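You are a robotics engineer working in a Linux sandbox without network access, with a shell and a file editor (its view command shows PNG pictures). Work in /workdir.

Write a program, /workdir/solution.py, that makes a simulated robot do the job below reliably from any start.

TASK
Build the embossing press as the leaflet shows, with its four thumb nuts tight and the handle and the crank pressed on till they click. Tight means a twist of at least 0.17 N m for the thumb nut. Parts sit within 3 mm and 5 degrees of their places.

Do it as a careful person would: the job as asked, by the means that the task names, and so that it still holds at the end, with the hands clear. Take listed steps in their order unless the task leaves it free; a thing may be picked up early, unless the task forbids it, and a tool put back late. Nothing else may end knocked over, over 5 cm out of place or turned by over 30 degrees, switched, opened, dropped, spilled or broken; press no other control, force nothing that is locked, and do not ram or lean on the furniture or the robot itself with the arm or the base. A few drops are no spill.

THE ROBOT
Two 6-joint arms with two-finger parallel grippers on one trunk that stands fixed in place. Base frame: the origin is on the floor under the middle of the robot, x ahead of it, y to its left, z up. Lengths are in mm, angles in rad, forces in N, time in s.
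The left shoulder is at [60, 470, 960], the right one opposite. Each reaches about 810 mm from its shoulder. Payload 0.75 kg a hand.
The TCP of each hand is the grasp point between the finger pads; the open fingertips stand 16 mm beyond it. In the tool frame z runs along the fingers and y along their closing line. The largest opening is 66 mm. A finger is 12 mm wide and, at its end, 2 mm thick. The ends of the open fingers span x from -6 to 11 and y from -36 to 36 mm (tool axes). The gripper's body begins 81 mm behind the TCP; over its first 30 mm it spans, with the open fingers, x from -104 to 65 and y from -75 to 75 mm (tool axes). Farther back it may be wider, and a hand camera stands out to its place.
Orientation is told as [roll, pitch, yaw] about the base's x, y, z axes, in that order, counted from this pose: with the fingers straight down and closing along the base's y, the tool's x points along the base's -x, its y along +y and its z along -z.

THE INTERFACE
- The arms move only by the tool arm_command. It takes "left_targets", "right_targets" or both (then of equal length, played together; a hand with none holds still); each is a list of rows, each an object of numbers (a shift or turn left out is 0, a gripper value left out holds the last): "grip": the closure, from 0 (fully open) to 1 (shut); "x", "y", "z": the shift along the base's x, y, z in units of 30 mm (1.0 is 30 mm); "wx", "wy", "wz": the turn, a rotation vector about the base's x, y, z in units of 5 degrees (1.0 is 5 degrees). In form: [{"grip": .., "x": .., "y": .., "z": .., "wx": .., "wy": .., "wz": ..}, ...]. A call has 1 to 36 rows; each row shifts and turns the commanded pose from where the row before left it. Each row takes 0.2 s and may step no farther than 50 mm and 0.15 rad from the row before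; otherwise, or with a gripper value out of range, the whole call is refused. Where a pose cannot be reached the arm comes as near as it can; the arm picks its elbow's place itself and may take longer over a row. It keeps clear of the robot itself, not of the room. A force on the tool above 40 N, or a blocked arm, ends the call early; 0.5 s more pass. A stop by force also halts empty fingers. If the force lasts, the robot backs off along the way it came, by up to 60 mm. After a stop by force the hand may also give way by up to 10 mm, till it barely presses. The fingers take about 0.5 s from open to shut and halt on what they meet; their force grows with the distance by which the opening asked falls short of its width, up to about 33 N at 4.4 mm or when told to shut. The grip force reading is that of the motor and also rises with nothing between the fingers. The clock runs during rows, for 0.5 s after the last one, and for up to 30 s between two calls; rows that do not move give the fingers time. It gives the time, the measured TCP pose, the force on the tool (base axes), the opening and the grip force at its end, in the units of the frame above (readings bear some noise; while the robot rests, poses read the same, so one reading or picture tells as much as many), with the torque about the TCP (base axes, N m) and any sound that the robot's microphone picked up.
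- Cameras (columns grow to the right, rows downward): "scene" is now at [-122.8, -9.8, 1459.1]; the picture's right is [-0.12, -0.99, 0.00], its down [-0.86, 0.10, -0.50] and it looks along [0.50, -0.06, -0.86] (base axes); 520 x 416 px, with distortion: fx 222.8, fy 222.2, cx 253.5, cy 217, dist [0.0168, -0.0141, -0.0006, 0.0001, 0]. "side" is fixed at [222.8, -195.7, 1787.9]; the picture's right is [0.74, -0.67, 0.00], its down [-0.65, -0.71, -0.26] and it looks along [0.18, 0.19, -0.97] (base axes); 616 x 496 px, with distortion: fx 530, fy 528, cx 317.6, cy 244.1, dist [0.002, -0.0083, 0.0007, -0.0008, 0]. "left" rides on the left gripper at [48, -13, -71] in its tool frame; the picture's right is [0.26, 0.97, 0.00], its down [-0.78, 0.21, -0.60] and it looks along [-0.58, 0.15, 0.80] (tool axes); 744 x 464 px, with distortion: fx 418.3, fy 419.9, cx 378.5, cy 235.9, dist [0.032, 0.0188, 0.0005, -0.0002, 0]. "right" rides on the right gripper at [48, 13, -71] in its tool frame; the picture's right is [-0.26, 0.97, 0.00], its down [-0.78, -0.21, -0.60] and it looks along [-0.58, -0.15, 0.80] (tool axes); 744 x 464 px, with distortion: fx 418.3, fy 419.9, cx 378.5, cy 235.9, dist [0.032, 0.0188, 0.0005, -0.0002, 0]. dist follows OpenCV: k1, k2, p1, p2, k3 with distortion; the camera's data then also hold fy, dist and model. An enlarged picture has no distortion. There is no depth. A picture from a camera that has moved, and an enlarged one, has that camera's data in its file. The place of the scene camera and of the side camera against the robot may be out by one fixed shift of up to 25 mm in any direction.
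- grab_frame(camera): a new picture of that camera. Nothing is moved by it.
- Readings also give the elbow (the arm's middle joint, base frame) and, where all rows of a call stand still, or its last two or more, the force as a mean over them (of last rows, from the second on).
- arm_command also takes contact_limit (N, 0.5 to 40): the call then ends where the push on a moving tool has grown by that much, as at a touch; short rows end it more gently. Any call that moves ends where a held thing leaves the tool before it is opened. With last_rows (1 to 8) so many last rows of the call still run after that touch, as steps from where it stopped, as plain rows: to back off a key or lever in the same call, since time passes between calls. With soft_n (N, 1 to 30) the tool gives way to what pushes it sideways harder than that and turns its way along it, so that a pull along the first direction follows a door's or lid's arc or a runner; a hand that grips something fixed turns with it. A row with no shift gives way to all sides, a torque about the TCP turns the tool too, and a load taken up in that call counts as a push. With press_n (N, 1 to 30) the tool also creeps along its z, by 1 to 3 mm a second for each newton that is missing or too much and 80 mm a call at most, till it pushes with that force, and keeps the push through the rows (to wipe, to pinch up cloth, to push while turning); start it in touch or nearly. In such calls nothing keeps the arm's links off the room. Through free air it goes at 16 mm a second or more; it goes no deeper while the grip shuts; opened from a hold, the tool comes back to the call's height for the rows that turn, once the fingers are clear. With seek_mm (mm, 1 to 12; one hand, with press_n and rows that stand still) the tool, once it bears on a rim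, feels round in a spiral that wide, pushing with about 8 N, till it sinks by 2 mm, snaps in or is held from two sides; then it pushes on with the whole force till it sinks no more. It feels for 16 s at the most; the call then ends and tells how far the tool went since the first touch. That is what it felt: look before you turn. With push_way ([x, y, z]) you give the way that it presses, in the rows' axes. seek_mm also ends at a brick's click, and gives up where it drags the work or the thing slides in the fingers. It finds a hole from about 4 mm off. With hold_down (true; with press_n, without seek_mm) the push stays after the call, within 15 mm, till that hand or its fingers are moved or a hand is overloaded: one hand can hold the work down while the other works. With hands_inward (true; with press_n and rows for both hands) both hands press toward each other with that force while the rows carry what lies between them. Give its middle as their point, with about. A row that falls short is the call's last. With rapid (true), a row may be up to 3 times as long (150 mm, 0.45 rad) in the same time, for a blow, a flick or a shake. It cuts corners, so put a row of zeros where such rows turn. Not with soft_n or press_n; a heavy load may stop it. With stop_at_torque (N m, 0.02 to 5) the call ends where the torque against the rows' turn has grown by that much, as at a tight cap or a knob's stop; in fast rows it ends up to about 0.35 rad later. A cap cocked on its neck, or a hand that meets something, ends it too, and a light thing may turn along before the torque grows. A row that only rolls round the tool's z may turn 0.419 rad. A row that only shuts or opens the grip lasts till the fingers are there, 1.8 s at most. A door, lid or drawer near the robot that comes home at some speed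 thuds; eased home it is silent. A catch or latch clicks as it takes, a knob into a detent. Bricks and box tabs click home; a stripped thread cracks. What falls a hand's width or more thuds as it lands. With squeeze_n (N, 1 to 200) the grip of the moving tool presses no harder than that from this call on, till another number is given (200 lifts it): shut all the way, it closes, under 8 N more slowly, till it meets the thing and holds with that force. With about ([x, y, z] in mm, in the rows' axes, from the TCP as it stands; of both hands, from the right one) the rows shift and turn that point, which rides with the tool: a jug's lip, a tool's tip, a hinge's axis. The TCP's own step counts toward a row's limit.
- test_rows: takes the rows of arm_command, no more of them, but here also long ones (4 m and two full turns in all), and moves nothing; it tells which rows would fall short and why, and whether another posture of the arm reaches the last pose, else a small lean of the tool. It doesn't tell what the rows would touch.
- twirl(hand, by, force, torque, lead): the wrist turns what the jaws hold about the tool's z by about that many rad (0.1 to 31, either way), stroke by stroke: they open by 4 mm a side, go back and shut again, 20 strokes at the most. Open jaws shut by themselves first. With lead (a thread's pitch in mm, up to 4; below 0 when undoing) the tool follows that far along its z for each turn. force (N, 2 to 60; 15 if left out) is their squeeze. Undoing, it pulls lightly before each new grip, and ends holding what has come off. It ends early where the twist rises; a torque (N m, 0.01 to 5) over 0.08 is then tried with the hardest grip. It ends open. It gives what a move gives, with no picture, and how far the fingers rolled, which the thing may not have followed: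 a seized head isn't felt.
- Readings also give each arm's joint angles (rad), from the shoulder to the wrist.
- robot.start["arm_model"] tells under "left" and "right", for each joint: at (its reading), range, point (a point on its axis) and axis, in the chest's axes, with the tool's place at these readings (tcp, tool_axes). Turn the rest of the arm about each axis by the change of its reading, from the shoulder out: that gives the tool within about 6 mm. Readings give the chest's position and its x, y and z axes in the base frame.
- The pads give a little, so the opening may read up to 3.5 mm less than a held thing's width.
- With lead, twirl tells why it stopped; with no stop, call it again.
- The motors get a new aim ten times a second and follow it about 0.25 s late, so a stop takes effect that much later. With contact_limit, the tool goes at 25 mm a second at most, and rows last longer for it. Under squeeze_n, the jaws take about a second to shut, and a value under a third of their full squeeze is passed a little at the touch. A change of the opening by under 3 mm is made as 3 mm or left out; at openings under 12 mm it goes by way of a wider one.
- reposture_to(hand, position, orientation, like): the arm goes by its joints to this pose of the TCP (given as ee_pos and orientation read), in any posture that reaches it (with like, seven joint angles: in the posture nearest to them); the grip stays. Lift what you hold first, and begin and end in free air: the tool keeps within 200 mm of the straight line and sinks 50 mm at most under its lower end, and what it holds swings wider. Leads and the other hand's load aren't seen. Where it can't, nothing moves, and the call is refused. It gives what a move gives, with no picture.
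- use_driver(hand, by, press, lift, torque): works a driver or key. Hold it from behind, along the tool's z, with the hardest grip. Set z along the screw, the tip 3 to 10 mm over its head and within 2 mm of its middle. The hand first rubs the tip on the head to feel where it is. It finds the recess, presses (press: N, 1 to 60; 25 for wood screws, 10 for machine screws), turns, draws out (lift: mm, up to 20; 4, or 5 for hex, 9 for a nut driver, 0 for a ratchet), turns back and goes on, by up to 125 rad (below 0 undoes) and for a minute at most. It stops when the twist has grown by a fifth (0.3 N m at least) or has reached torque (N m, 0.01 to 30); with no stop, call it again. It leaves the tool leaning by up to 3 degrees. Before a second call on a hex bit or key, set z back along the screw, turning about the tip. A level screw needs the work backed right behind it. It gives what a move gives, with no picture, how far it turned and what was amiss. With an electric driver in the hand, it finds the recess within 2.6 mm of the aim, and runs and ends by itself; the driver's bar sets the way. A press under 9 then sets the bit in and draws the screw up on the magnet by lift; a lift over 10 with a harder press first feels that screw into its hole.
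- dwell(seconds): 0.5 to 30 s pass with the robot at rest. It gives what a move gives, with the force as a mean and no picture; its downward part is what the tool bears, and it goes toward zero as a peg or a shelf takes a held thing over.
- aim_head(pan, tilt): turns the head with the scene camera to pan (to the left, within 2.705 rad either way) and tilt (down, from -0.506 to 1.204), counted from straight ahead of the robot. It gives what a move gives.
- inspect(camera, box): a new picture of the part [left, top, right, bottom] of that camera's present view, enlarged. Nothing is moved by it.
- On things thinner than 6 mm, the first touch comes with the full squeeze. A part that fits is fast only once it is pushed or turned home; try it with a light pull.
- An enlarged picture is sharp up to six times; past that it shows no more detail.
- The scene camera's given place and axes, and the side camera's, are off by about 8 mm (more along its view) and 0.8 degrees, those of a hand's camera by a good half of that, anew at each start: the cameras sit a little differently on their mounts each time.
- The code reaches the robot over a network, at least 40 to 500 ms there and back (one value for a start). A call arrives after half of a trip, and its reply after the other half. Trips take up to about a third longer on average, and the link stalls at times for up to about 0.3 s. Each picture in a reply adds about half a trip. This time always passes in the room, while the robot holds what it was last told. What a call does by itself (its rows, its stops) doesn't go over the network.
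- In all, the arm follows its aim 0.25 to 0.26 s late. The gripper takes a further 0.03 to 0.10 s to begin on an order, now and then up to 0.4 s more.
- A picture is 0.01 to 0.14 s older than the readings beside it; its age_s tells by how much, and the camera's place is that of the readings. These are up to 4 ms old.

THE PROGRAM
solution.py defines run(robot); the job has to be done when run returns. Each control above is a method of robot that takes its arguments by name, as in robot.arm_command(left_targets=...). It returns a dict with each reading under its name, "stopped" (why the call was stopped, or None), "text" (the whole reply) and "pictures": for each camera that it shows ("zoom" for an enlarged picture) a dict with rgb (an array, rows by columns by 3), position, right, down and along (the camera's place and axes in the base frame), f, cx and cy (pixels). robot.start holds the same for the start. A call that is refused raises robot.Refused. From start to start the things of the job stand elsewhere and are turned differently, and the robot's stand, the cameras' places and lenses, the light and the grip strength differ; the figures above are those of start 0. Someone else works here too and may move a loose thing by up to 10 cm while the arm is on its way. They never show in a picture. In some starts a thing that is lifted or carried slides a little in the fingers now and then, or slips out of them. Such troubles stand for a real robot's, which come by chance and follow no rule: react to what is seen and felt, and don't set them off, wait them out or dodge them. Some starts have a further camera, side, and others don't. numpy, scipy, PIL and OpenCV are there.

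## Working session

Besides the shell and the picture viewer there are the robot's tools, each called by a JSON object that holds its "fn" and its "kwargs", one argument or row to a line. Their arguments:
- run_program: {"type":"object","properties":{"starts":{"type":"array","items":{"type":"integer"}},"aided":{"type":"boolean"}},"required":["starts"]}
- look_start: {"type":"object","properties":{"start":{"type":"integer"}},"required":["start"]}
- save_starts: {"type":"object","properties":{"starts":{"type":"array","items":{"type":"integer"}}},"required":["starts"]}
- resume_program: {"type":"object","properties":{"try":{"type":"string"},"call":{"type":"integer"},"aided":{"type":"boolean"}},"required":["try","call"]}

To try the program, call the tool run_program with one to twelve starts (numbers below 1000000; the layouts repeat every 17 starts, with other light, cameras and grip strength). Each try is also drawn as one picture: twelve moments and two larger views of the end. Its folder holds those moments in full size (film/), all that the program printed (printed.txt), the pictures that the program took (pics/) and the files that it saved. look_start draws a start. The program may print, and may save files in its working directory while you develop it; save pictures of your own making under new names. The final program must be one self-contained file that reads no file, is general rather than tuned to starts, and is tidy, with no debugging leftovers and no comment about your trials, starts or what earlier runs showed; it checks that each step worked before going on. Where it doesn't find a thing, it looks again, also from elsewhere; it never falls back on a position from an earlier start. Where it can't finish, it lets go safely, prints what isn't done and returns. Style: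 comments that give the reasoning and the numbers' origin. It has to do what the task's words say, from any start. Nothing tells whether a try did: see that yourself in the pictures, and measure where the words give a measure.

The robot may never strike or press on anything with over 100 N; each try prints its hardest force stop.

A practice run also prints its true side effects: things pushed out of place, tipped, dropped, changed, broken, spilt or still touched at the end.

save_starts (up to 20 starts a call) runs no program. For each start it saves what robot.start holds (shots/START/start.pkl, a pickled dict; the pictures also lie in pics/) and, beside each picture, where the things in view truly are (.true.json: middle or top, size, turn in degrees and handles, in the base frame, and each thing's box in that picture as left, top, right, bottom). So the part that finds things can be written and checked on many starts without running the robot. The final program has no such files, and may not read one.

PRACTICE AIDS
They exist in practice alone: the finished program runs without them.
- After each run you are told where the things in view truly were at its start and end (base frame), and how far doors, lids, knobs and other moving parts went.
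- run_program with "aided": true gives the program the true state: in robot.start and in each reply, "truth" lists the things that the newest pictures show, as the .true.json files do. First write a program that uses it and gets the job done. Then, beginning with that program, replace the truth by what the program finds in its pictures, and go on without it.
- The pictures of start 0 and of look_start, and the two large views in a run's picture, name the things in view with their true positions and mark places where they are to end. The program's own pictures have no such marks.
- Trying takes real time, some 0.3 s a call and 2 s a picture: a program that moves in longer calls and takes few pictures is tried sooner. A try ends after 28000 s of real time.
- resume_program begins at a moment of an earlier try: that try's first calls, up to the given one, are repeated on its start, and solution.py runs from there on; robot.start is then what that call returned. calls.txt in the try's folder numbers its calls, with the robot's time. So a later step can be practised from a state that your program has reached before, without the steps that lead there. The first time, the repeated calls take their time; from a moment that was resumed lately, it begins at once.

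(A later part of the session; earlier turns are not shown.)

```bash
cd /workdir; cat dev/exp0.py dev/exp1.py; cat /tmp/e4.py 2>/dev/null | head -80
```

```text
def swing(arm,T,**k):
    q=arm.posture(T); n=int(max(norm(step_between(arm.T,T)[:3])/35,np.abs(q-arm.q).max()/.11))+1
    arm.play(np.linspace(arm.q,q,n+1)[1:],**k)
def view_pose(arm,P,dist,lean=None,roll=0):
    r=unit((P-arm.chain.shoulder)*[1,1,0]); az=np.arctan2(r[1],r[0])
    for l in np.arange(0 if lean is None else lean,1.2,.1):
        R=rot(Z*az)@rot(-Y*l)@DOWN@rot(Z*roll); T=pose(axes=R); C=T@arm.camera.local
        T=shifted(T,P-C[:3,3]-dist*unit(C[:3,:3]@[0,-.15,1]))
        if arm.posture(T,.15) is not None: return T
def setup(robot):
    S=Sight(robot)
    for arm in S.arms:
        T=pose((520,arm.side*330,1180),rot(-1.1*Y)@DOWN); swing(arm,T); log('miss',sd(step_between(T,arm.T)))
        for o in (66,20):
            if o<66: arm.grip(o)
            arm.fingers.solids=fingers(arm.opening); S.see(arm.camera.look(),arm.fingers)
        log(arm.camera.local[:3,3],rotvec(arm.camera.local)*100)
        swing(arm,pose((300,arm.side*400,1080),DOWN),opening=66)
    for t in robot.start['truth']:
        k,T=true_pose(t); S.parts.append(S.belief.add(Thing(k,T),spread(3,.3 if k!='base' else .02,.1,2)))
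    return S
def calib(robot):
    S=setup(robot); base=S.parts[0]; base.local[2,3]=740
    for arm in S.arms:
        for roll,lean in ((0,0),(1.2,.3),(-1.2,0)):
            T=view_pose(arm,apply(base.T,(0,0,30)),290,lean,roll); swing(arm,T)
            S.see(arm.camera.look(),base)
        swing(arm,pose((300,arm.side*400,1080),DOWN))
    return S
def G(tip,yaw=0,lean=0,side=0):
    return pose(tip,rot(Z*yaw)@DOWN@rot(Y*lean)@rot(X*side))@pose((-3.65,0,-TIP))
def st(arm,tag,goal=None):
    r=arm.reply; log(tag,'' if goal is None else sd(step_between(goal,arm.T)),'F',arm.force,r[arm.name+'_wrist_torque'],'w',arm.opening,r[arm.name+'_gripper_force'])
def pick(S,arm,part,g,opening,up=45,squeeze=200):
    swing(arm,shifted(part.T@g,Z*(up+90)),opening=66); arm.slide(shifted(part.T@g,Z*up))
    S.see(arm.camera.look(part.corners),part)
    arm.slide(shifted(part.T@g,Z*up*.6),opening=opening); arm.slide(part.T@g,pitch=5); arm.settle(part.T@g,1); st(arm,'at',part.T@g)
    arm.grip(0,squeeze); st(arm,'shut',part.T@g)
    S.belief.put(part,part.T,spread(1.5,1,2,2),arm)
def peek(cam,name,pts=None):
    v=cam.look(pts); overlay(v,[],'%04d %s'%(REC.n,name)); return v
def obst(S,*but,floor=TABLE): return Obstacles([s for p in S.parts if p not in but for s in p.body],floor)
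def travel(S,arm,goal,**k):
    mv=fingers(max(arm.opening,k.get('opening',0)))+PALM+(placed(arm.held.solids,arm.held.local) if arm.held else [])
    t=time.process_time(); p=route(arm,goal,mv,obst(S,arm.held)); 
    if p is None: raise Trouble('no route')
    arm.play(p,**k); log('travel',len(p),'%.1fs'%(time.process_time()-t),sd(step_between(goal,arm.T)))
def plan(S,part,goals,entry,short=0,arms=None):
    t=time.process_time(); c=[]
    for arm in arms or S.arms:
        for g in GRASPS[part.kind]:
            P=part.T@g.T
            if lean_of(P)>STEEPEST or arm.posture(P) is None or arm.posture(shifted(P,Z*30)) is None: continue
            for i,goal in enumerate(goals):
                Q=shifted(goal@g.T,Z*short)
                if lean_of(Q)>STEEPEST or arm.posture(Q,.1) is None or arm.posture(shifted(Q,Z*(entry+15)),.1) is None: continue
                c.append((g.cost+3*(lean_of(P)+lean_of(Q)),arm,g,i,P,Q))
    c.sort(key=lambda x:x[0]); o=obst(S,part,floor=part.corners[:,2].min()); o2=obst(S,part); best=None
    for cost,arm,g,i,P,Q in c:
        if best and cost>best[0]: break
        a=o.clearance(fingers(g.width+12)+PALM,P); b=o2.clearance(fingers(g.width+2)+PALM,Q)
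        cost+=2*max(0,1.5-a)+2*max(0,1.5-b)
        if not best or cost<best[0]: best=(cost,arm,g,i,a,b)
    log('plan',part.kind,len(c),best[1].name,'cost %.1f clear %.1f %.1f lean %.0f'%(best[0],best[4],best[5],lean_of(part.T@best[2].T)/DEG),best[2].T[:3,3],'%.1fs'%(time.process_time()-t))
    return best[1:4]
def take(S,arm,part,g):
    travel(S,arm,backed(part.T@g.T,55),opening=66)
    if not S.see(arm.camera.look(part.corners,12),part): raise Trouble('not seen')
    arm.slide(backed(part.T@g.T,35),opening=g.width+14); arm.slide(backed(part.T@g.T,2),pitch=5); arm.settle(part.T@g.T,.9); st(arm,'at',part.T@g.T)
    arm.grip(0,200); st(arm,'shut',part.T@g.T)
    if abs(arm.opening-g.width)>4: raise Trouble('missed')
    S.belief.put(part,part.T,spread(1.2,1,2,2),arm); arm.held=part
    arm.slide(shifted(arm.T,Z*30),pitch=4); st(arm,'lifted')
    S.see(arm.camera.look(part.corners),part); log('inhand',sd(step_between(inv(g.T),part.local)))
def insert(S,arm,part,seat,entry,refs,short=0,tol=.45,up=Z,over=3,let=True,clear=0,az=None):
    goal=lambda h:shifted(seat(),up*h)@inv(part.local)
    def err(h): 
        d=apply(shifted(seat(),up*h),KEY)-apply(part.T,KEY); return norm(d-np.outer(d@up,up)).max()
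    KEY=np.array([[0,10,0],[0,-10,0]])
    def look():
        S.belief.loosen(part.slot,spread(.2,.2,.3,.3))
        for v in (o.camera.look(np.r_[part.corners,apply(seat(),apply(inv(part.T),part.corners))],20),arm.camera.look()):
            for r in refs: S.see(v,r)
            S.see(v,part)
    travel(S,arm,goal(max(entry,clear)+14)); o=watch(S,arm,seat()[:3,3]+up*entry,az); look()
    if clear: arm.settle(goal(clear+8),1.2); arm.slide(goal(entry+8),pitch=5); look()
    height=lambda:(part.T[:3,3]-seat()[:3,3])@up
    def settle(h):
        for k in range(8):
            arm.slide(goal(h),free=h>entry)
            if err(h)<tol and arm.miss(goal(h))<1.2: break
        log('settled',k+1,'%.2f'%err(h))
    settle(entry+4); look()
    if err(entry+4)>tol+.15: settle(entry+4)
    end=short if short else -over; nxt=entry-6; stuck=0
    while True:
        nxt0=height(); h=max(nxt,end); arm.slide(goal(h),pitch=2.5,free=False); now=height()
        if h==end and now<short+2.8: st(arm,'seated %.1f'%now,goal(h)); break
        nxt=h-12
        if now-h>(3.5 if h>now-9 and nxt0-h<11 else 5.5) or h==end:
            st(arm,'STUCK at %.1f'%now,goal(h)); stuck+=1
            if stuck>5:
                if now<short+6: break
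                raise Trouble('stuck')
            arm.slide(goal(now+3),free=False); look(); settle(now+3); nxt=now-6
    look(); log('before release',sd(step_between(seat(),part.T)))
    if not let: return
    release(S,arm,part,refs)
def release(S,arm,part,refs,by=7):
    arm.play([arm.q],free=False); T=part.T; arm.grip(arm.opening+by); st(arm,'open'); arm.held=None
    S.belief.put(part,T,spread(.7,3,1.5,1.5),S.parts[0])
    for r in refs: S.belief.loosen(r.slot,spread(.4,.02,.05,.3))
    arm.slide(backed(arm.T,30),pitch=5,free=False); arm.slide(within_reach(arm,shifted(arm.T,Z*max(10,TABLE+140-arm.T[2,3])))); arm.grip(66)
    travel(S,arm,view_pose(arm,part.corners.mean(0),215)); v=arm.camera.look(np.r_[S.parts[0].corners,part.corners])
    for r in refs+[part]: S.see(v,r); log('     ',r.kind,sd(step_between(np.eye(4),r.local)))
def park(S,arm): travel(S,arm,pose((300,arm.side*400,1080),DOWN))
def fitpart(S,part,seat,entry,refs,halves=(0,np.pi),short=0,**k):
    arm,g,i=plan(S,part,[seat()@turn(Z*a) for a in halves],max(entry,k.get('clear',0)),short)
    for o in S.arms:
        if o is not arm and o.T[1,3]*o.side<200: park(S,o)
    take(S,arm,part,g); insert(S,arm,part,lambda:seat()@turn(Z*halves[i]),entry,refs,short,**k); save(S,part.kind); return arm
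def level(T): return flat_pose(*T[:3,3],yaw_of(T))

def reshape(S):
    for p in S.parts: p.solids=SHAPES[p.kind]
def axle(a,b):
    p,q=(apply(x.T,(0,0,AXLE)) for x in (a,b)); return flat_pose(*(p+q)/2,np.arctan2(*(q-p)[1::-1]))
def inframe(fr,z): return level(fr.T@pose((0,0,73)))@pose((0,0,z-73))

def eye_pose(arm,P,az,el,dist,o):
    """tool pose with the camera looking at P from azimuth/elevation"""
    d=-np.array([np.cos(az)*np.cos(el),np.sin(az)*np.cos(el),np.sin(el)]); best=None
    for roll in np.arange(-180,180,15)*DEG:
        r=unit(np.cross(d,Z)); C=pose(P-dist*d,np.c_[r,np.cross(d,r),d]@rot(Z*roll)@rot(-X*.15)); T=C@inv(arm.camera.local)
        q=arm.posture(T,.15)
        if q is not None and (best is None or lean_of(T)<best[0]) and o.clearance(fingers(66)+PALM,T)>20: best=(lean_of(T),T)
def other(S,arm): return S.arms[arm is S.arms[0]]
def watch(S,arm,P,az=None,el=.45,dist=290):
    o=other(S,arm); T=next(T for e in np.arange(el,1.2,.1) if (T:=eye_pose(o,P,o.side*np.pi/2 if az is None else az,e,dist,obst(S))) is not None); log('watch',T[:3,3],lean_of(T)/DEG); travel(S,o,T,opening=66); return o
def keep(S,v,part,name):
    os.makedirs('k',exist_ok=True); pickle.dump((dict(rgb=v.rgb,f=v.f,cx=v.centre[0],cy=v.centre[1]),v.camera.T,part.T if part else None,[(a.opening,a.T) for a in S.arms]),open('k/%s_%04d.pkl'%(name,REC.n),'wb')); overlay(v,[],'%04d k%s'%(REC.n,name))
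def push(S,arm,top,depth=8,lean=0):
    c=[top@Grasp((0,0,0),0,a,lean,pad=PAD+Z*4).T for a in (np.pi/2,-np.pi/2)]; T=min((T for T in c if arm.posture(T) is not None),key=lambda T:abs(arm.posture(T)[5]))
    travel(S,arm,shifted(T,Z*35),opening=0); arm.settle(shifted(T,Z*15),1.5); arm.slide(shifted(T,-Z*depth),pitch=3,free=False); st(arm,'pushed',T); arm.slide(within_reach(arm,shifted(T,Z*45)),free=False); arm.grip(66)
KJ=np.array([43,265,227,78,37,10.4])*1e3
DATA=[]
_send=Arm.send
def _send2(self,aims,*a,**k):
    ok=_send(self,aims,*a,**k); DATA.append((self.name,self.chain.solve(self.aim)-self.q-self.sag(self.q),self.chain.jacobian(self.q).T@np.r_[self.force,1e3*np.array(self.reply[self.name+'_wrist_torque'])])); pickle.dump(DATA,open('k.pkl','wb')); return ok
Arm.send=_send2
def lean_on(arm,q,F,M=(0,0,0)): return q+arm.sag(q)+arm.bias+arm.chain.jacobian(q).T@np.r_[F,M]/KJ
def run(robot):
  try:
    robot=Rec(robot); S=load('/workdir/runs/037_start5/state820.pkl'); L,R=S.arms; base=S.parts[0]; P=S.parts; nut=P[15]; reshape(S)
    def where(cam,sd_=2,a=2):
        v=cam.look(base.corners); S.belief.loosen(base.slot,spread(sd_,.01,.01,a)); S.see(v,P[14]); S.see(v,base); log('base',base.T[:2,3],'%.1f'%(yaw_of(base.T)/DEG))
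    L.grip(0,200); ts=[]
    for k in range(22):
        L.send([L.chain.solve(L.aim)+[0,0,0,0,0,-.035]]); ts.append((L.reply['left_wrist_torque'][2],L.opening))
    log(ts); where(R.camera); L.play([L.q],free=False); L.grip(36); L.slide(shifted(L.T,Z*50)); R.align(); watch(S,R,apply(base.T,(0,0,50)),1.7,.6,380)
    g=Grasp((0,0,94),44,0); g=min((Grasp((0,0,94),44,a) for a in (0,np.pi)),key=lambda g:abs(R.posture(base.T@g.T)[5]+1))
    travel(S,R,shifted(base.T@g.T,Z*35),opening=60); R.settle(shifted(base.T@g.T,Z*15),1); R.settle(base.T@g.T,1); R.grip(0,200); st(R,'shut'); T=base.T
    for k in range(1,9):
        goal=flat_pose(*(T[:2,3]+(np.array([360,-20])-T[:2,3])*k/8),740,k/8*122*DEG); R.slide(goal@g.T,free=False); st(R,'turn',goal@g.T)
    base.local=level(R.T@inv(g.T)); base.local[2,3]=740; where(L.camera,5,6); R.play([R.q],free=False); q=R.q.copy(); T=R.T; r=unit((T[:3,3]-R.chain.shoulder)*[1,1,0])
    for f in (4,8,12,16,20):
        R.send([lean_on(R,q,-r*f)]*2); st(R,'pull %d'%f,T)
        if norm(R.T[:3,3]-T[:3,3])>5: break
    R.play([R.q],free=False); R.grip(60); R.slide(shifted(R.T,Z*50)); where(L.camera,5,3); save(S)
  except Exception: log(traceback.format_exc()[-400:])
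```

```bash
cd /workdir; grep -n "class Grasp" -A75 runs/038_start5/solution.py | head -120
```

```text
971:class Grasp:
972-    """The tool's pose in a part's axes: its pads at a point, closing along y when yaw is 0,
973-    leaning about the closing line, and tipped across it."""
974-
975-    def __init__(self, point, width, yaw, lean=0.0, tip=0.0, cost=0.0, pad=PAD):
976-        self.T = pose(point, rot(Z * yaw) @ DOWN @ rot(X * tip) @ rot(Y * lean)) @ pose(-pad)
977-        self.width, self.cost = width, cost
978-
979-
980-def pinches(axis, width, points, tips=(0,), cost=0.0):
981-    """Grasps that close along x or y at any lean; later points are the less good ones."""
982-    quarter = 0 if axis is Y else np.pi / 2
983-    return [Grasp(point, width, quarter + half, lean * DEG, tip * DEG, cost + 0.3 * rank)
984-            for rank, point in enumerate(points) for half in (0, np.pi) for tip in tips
985-            for lean in np.arange(-180, 180, 7.5)]
986-
987-
988-def both_ends(axis, width, x, y, heights, cost=0.0):
989-    return [g for s in SIDES for g in pinches(axis, width, [(s * x, s * y, z) for z in heights], cost=cost)]
990-
991-
992-def plate_grasps(tip):
993-    """An upright finger would meet the brass roller, so the hand is tipped away from it and holds
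994-    the plate by one upper and one lower edge, the upper one 4 mm from the fingertip."""
995-    pad = PAD - Z * (22 * np.sin(abs(tip)) - 5 * np.cos(tip))
996-    return [Grasp((0, 0, 36), 42.5, half, lean * DEG, tip, pad=pad) for half in (0, np.pi) for lean in range(-30, 31, 10)]
997-
998-
999-GRASPS = {
1000-    "frame": both_ends(X, 16, 0, 26, [55]) + both_ends(Y, 22.8, 0, 24.6, [60], 1.0),
1001-    "block": pinches(X, 23.2, [(0, 0, z) for z in (11, 14, 16)]) + pinches(Y, 34, [(0, 0, 14)], cost=3),
1002-    "pad": pinches(X, 23.2, [(0, 0, z) for z in (6, 9)]),
1003-    "steel roller": pinches(Y, 27, [(0, 0, -4)], range(-30, 31, 10)),
1004-    "brass roller": pinches(Y, 26.4, [(0, 0, -4)], range(-30, 31, 10)),
1005-    "guard": pinches(Y, 41, [(0, 0, 62), (0, 0, 68)]) + both_ends(X, 17, 0, 18, [70], 3.0),
1006-    "feed plate": plate_grasps(27 * DEG) + plate_grasps(-27 * DEG) + pinches(Y, 44, [(0, 0, 35)]),
1007-    "bridge": pinches(Y, 44, [(0, 0, 3), (0, 0, 5)]),
1008-    "nut": [Grasp((0, 0, 7), 24.4, yaw * DEG, lean * DEG, pad=PAD * (lean != 0, 1, 1))
1009-            for yaw in range(0, 360, 30) for lean in range(-50, 51, 10)],
1010-    "handle": pinches(Y, 12, [(0, 0, 23)]) + both_ends(X, 16, 30, 0, [10]),
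1011-    "crank": pinches(Y, 16, [(9, 0, 0)], range(-180, 180, 15)),
1012-}
1013-
1014-
1015-def cloud(solids, every=1):
1016-    """Points along the solids' edges, each with its radius."""
1017-    return np.concatenate([s.edges[::every, [0, 1, 2, 12]] for s in solids] + [np.zeros((0, 4))])
1018-
1019-
1020-def gap(solids, T, points):
1021-    """The least distance (negative: overlap) between solids at pose T and a cloud, up to 30 mm."""
1022-    local, least = apply(inv(T), points[:, :3]), 30.0
1023-    for solid in solids:
1024-        near = norm(local - solid.middle) < solid.reach + 30 + points[:, 3]
1025-        if near.any():
1026-            least = min(least, (-depth_in([solid], local[near]) - points[near, 3]).min())
1027-    return least
1028-
1029-
1030-class Obstacles:
1031-    def __init__(self, solids, floor=TABLE):
1032-        self.solids, self.floor = solids, floor
1033-        self.points = cloud(solids, 2)
1034-        self.middles = np.array([s.middle for s in solids]).reshape(-1, 3)
1035-        self.reaches = np.array([s.reach for s in solids])
1036-
1037-    def clearance(self, movers, T):
1038-        """How near the movers, given in the axes of T, come to anything."""
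1039-        points = cloud(movers, 2)
1040-        points[:, :3] = apply(T, points[:, :3])
1041-        low, high = points[:, :3].min(0) - 45, points[:, :3].max(0) + 45
1042-        least = min((points[:, 2] - points[:, 3]).min() - self.floor,
1043-                    gap(movers, T, self.points[((self.points[:, :3] > low) & (self.points[:, :3] < high)).all(1)]))
1044-        points = points[points[:, 2] < TABLE + 150]         # nothing stands higher than the press
1045-        near = norm(self.middles - T[:3, 3]) < self.reaches + 110
1046-        return min(least, gap(list(itertools.compress(self.solids, near)), np.eye(4), points))
```

View /workdir/start0/pics/000_scene.png

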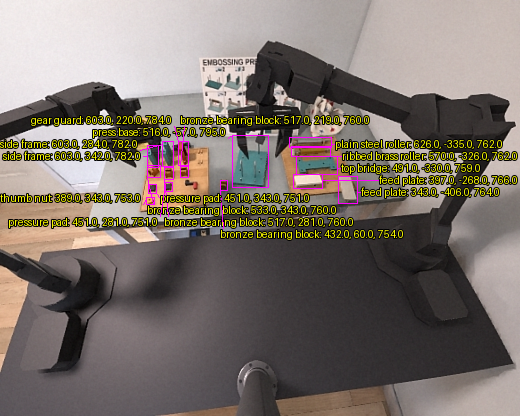

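View /workdir/v/leaf.png

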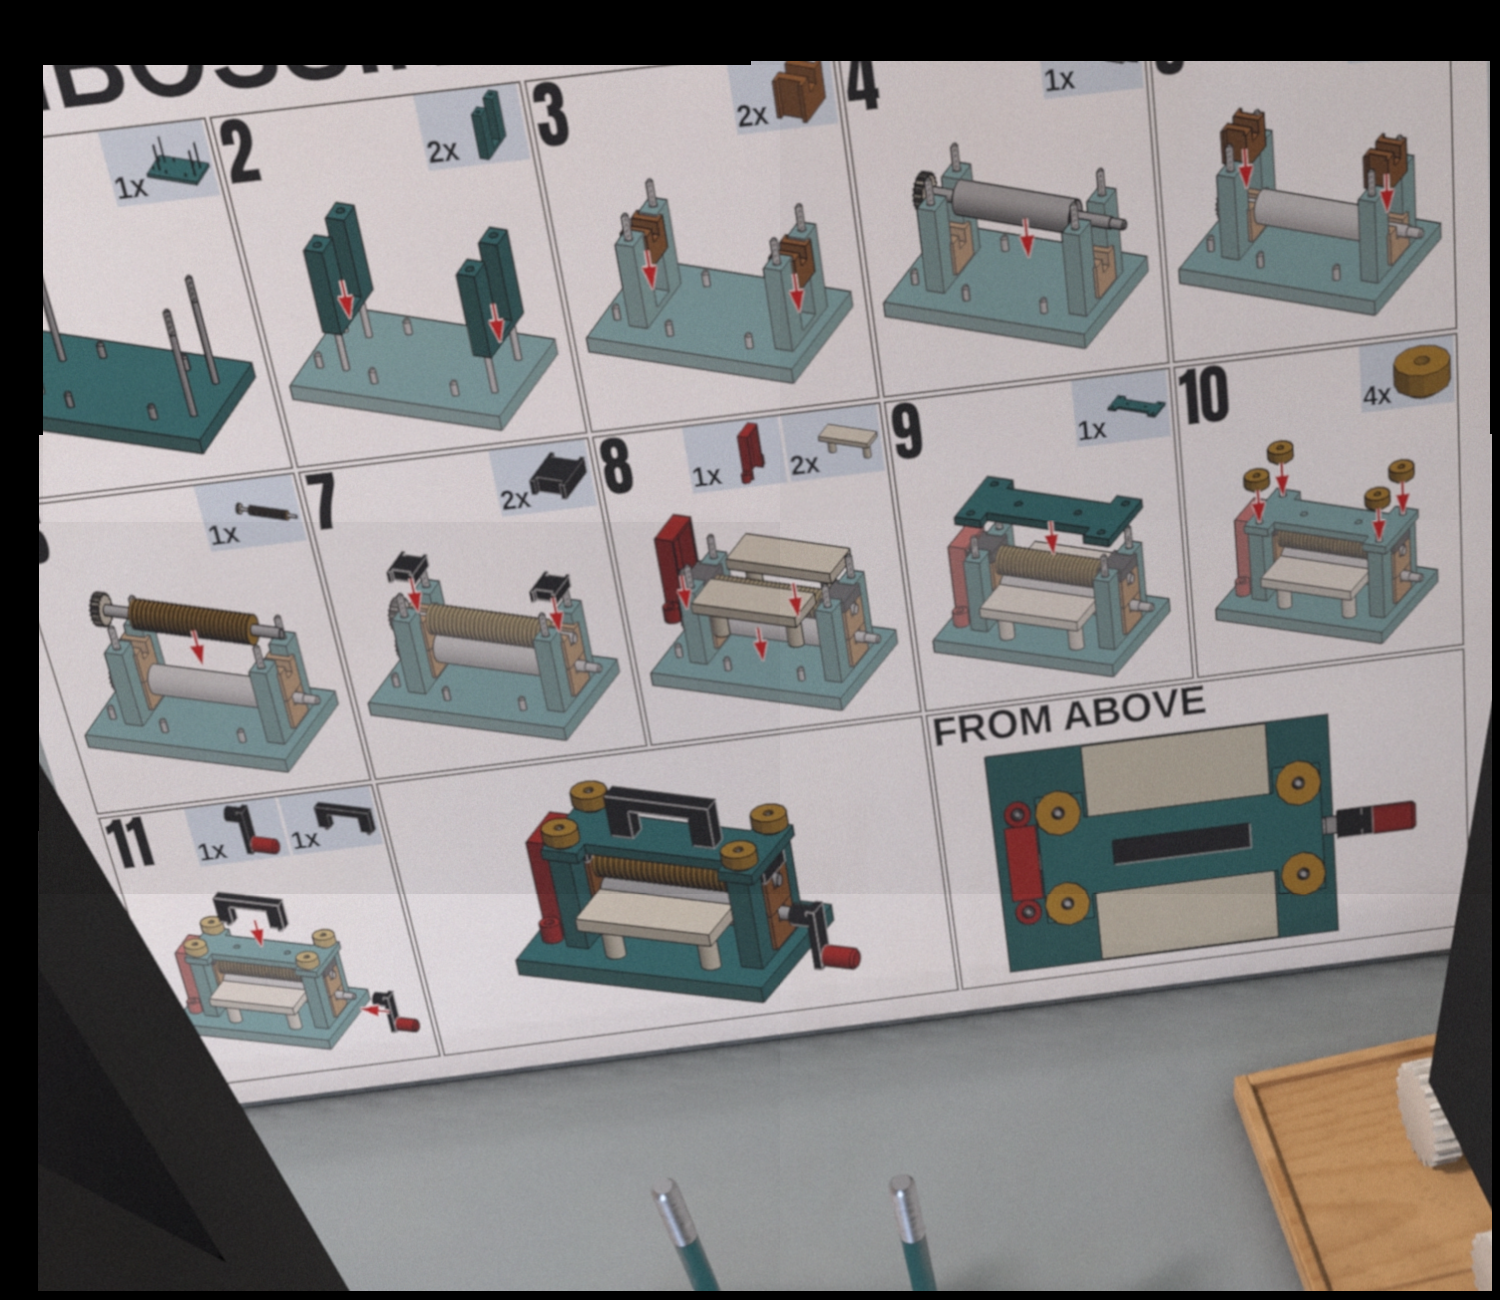

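```bash
cd /workdir; cat dev/tsurvey.py dev/vis.py dev/lg.sh dev/off.py; ls runs | tail -50 | tr '\n' ' '; ls v | tr '\n' ' '
```

```text
# offline test of the survey on stored pictures: tsurvey.py n...
exec(open('/workdir/dev/vis.py').read())
import time
NAMES = {'press base': ('base', (-9, 0, 55)), 'side frame': ('frame', (0, 0, 36.5)), 'bronze bearing block': ('block', (0, 0, 14)), 'pressure pad': ('pad', (0, 0, 5)),
         'plain steel roller': ('steel roller', (5.5, 0, 0)), 'ribbed brass roller': ('brass roller', (-4, 0, 0)), 'feed plate': ('feed plate', (0, 0, 20.5)),
         'gear guard': ('guard', (0, 0, 38)), 'top bridge': ('bridge', (0, 0, 4)), 'thumb nut': ('nut', (0, 0, 7))}
_s=Survey.search; SC={}
def s2(self,view,kind,*a):
    r=_s(self,view,kind,*a); SC.setdefault(kind,[]).extend((x[0],x[1][:2,3]) for x in r); return r
Survey.search=s2
ims=[]
for n in map(int,sys.argv[1:]):
    P=pickle.load(open(glob.glob('/workdir/runs/00[78]_start%d'%n)[0]+'/survey.pkl','rb')); t0=time.time(); SC.clear()
    S=Survey.__new__(Survey); S.belief=Belief(); S.parts=[]; S.arms=[]; S.trays=[]; S.table=None
    S.head=S.belief.add(Camera(None,'scene',P[0],camera_pose(P[0])),spread(14,16,.6,.6)); V=[View(p,camera_pose(p)) for p in P]
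    for v in V: v.camera=S.head
    S.take_stock(V[2:3],{'base':1}); S.base=S.parts[0]; S.furniture(V[1:],V[0])
    S.take_stock([V[1],V[3]],KIT)
    out=[]
    for k,c in dict(KIT,base=1,tray=2).items():
        u=[]
        for sc,p in sorted(SC[k],key=lambda x:-x[0]):
            if all(norm(p-q)>20 for _,q in u): u.append((sc,p))
        u=[x[0] for x in u]+[0]*5; out.append('%s %d/%d%s'%(k[:3],100*u[c-1],100*u[c],'' if len(S.of_kind(k))==c or k=='tray' else ' MISSING'))
    print(n,'%.0fs'%(time.time()-t0),' '.join(out))
    tr={}
    for f in glob.glob('/workdir/shots/%d/pics/*.true.json'%n):
        j=json.load(open(f)); j=j if isinstance(j,list) else j.get('things',j)
        for t in j:
            if t['name'] in NAMES: tr[(t['name'],round(t['centre'][0]),round(t['centre'][1]))]=t
    E=[]
    for t in tr.values():
        k,c=NAMES[t['name']]; c0=np.array(t['centre'])
        if k=='base': off=apply(S.base.T,c)-c0
        p=min(S.of_kind(k) or [S.base],key=lambda p:norm(apply(p.T,c)-c0-off))
        E.append((k,apply(p.T,c)-c0-off,wrap(yaw_of(p.T)/DEG-t['yaw']+90*('roller' in k),360/len(LIKE.get(k,[0])))*(k!='nut'),np.arccos(min(1,p.T[2,2]))/DEG-t['tilt']*('roller' not in k)))
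    for k,d,y,tl in E:
        if norm(d)>12 or abs(y)>4 or abs(tl)>5: print('     ',k,d,'%.0f %.0f'%(y,tl))
    for v in V[1:]: v.T=S.head.T; ims.append(draw(v,[(p.solids,p.T,S.screens(v,p)) for p in S.parts]))
sheet(ims[:9],3,'/workdir/v/m.png')
import sys,json,glob,pickle,os
import numpy as np,cv2
np.set_printoptions(suppress=True,linewidth=220,precision=2)
for f in sorted(glob.glob('/workdir/src/*.py')): exec(compile(open(f).read(),f,'exec'))
def loadpic(path):
    j=json.load(open(path[:-3]+'json')); j['rgb']=cv2.imread(path)[:,:,::-1]; return j
def draw(view,items,im=None,sc=1):
    if im is None: im=cv2.resize(view.rgb[:,:,::-1],None,fx=sc,fy=sc,interpolation=cv2.INTER_CUBIC).copy()
    for it in items:
        solids,T=it[:2]; o=Outline(view,solids,T,it[2] if len(it)>2 else ())
        for p in o.seen(view,T)[1][::2]:
            cv2.circle(im,tuple(int(x) for x in ((p+.5)*sc-.5)*16),6,it[3] if len(it)>3 else (0,255,0),-1,cv2.LINE_AA,4)
    return im
def sheet(ims,cols,path,sc=1):
    ims=[cv2.resize(i,None,fx=sc,fy=sc,interpolation=cv2.INTER_AREA) for i in ims]
    H=max(i.shape[0] for i in ims);W=max(i.shape[1] for i in ims)
    n=-(-len(ims)//cols); M=np.zeros((n*H,cols*W,3),np.uint8)
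    for k,i in enumerate(ims): M[k//cols*H:k//cols*H+i.shape[0],k%cols*W:k%cols*W+i.shape[1]]=i
    cv2.imwrite(path,M)
#!/bin/bash
# lg.sh RUN : short log (fits only when poor)
for d in /workdir/runs/$1*; do echo == $d; awk '!/ fit /||/q 0\.[0-5]/' $d/log.txt | grep -v -E "travel|lifted|\] at |inhand" | sed 's/ sd .*//; s/\] \[[-0-9., ]*\] w/] w/; s/  */ /g' | cut -c1-${2:-150} | tail -n ${3:-40}; done
# offline: exec solution.py's definitions, load a state pickle
import os,sys
os.makedirs('/tmp/off',exist_ok=True); os.chdir('/tmp/off')
exec(compile(open('/workdir/solution.py').read(),'/workdir/solution.py','exec'))
class _R: start={}; Refused=KeyError
Rec(_R())
007_start3 007_start4 007_start5 007_start6 007_start7 007_start8 008_start10 008_start11 008_start12 008_start13 008_start14 008_start15 008_start16 008_start17 008_start9 009_start0 010_start0 011_start13 011_start15 011_start5 012_start5 013_start5 013_start8 014_start5 015_start11 015_start22 015_start8 016_start5 017_start5 018_start5 019_start5 020_start5 021_start5 022_start5 023_start5 024_start5 025_start5 026_start5 027_start5 028_start5 029_start5 030_start5 031_start5 032_start5 033_start5 034_start5 035_start5 036_start5 037_start5 038_start5 a.png b.png leaf.png m.jpg m.png m2.png 
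```

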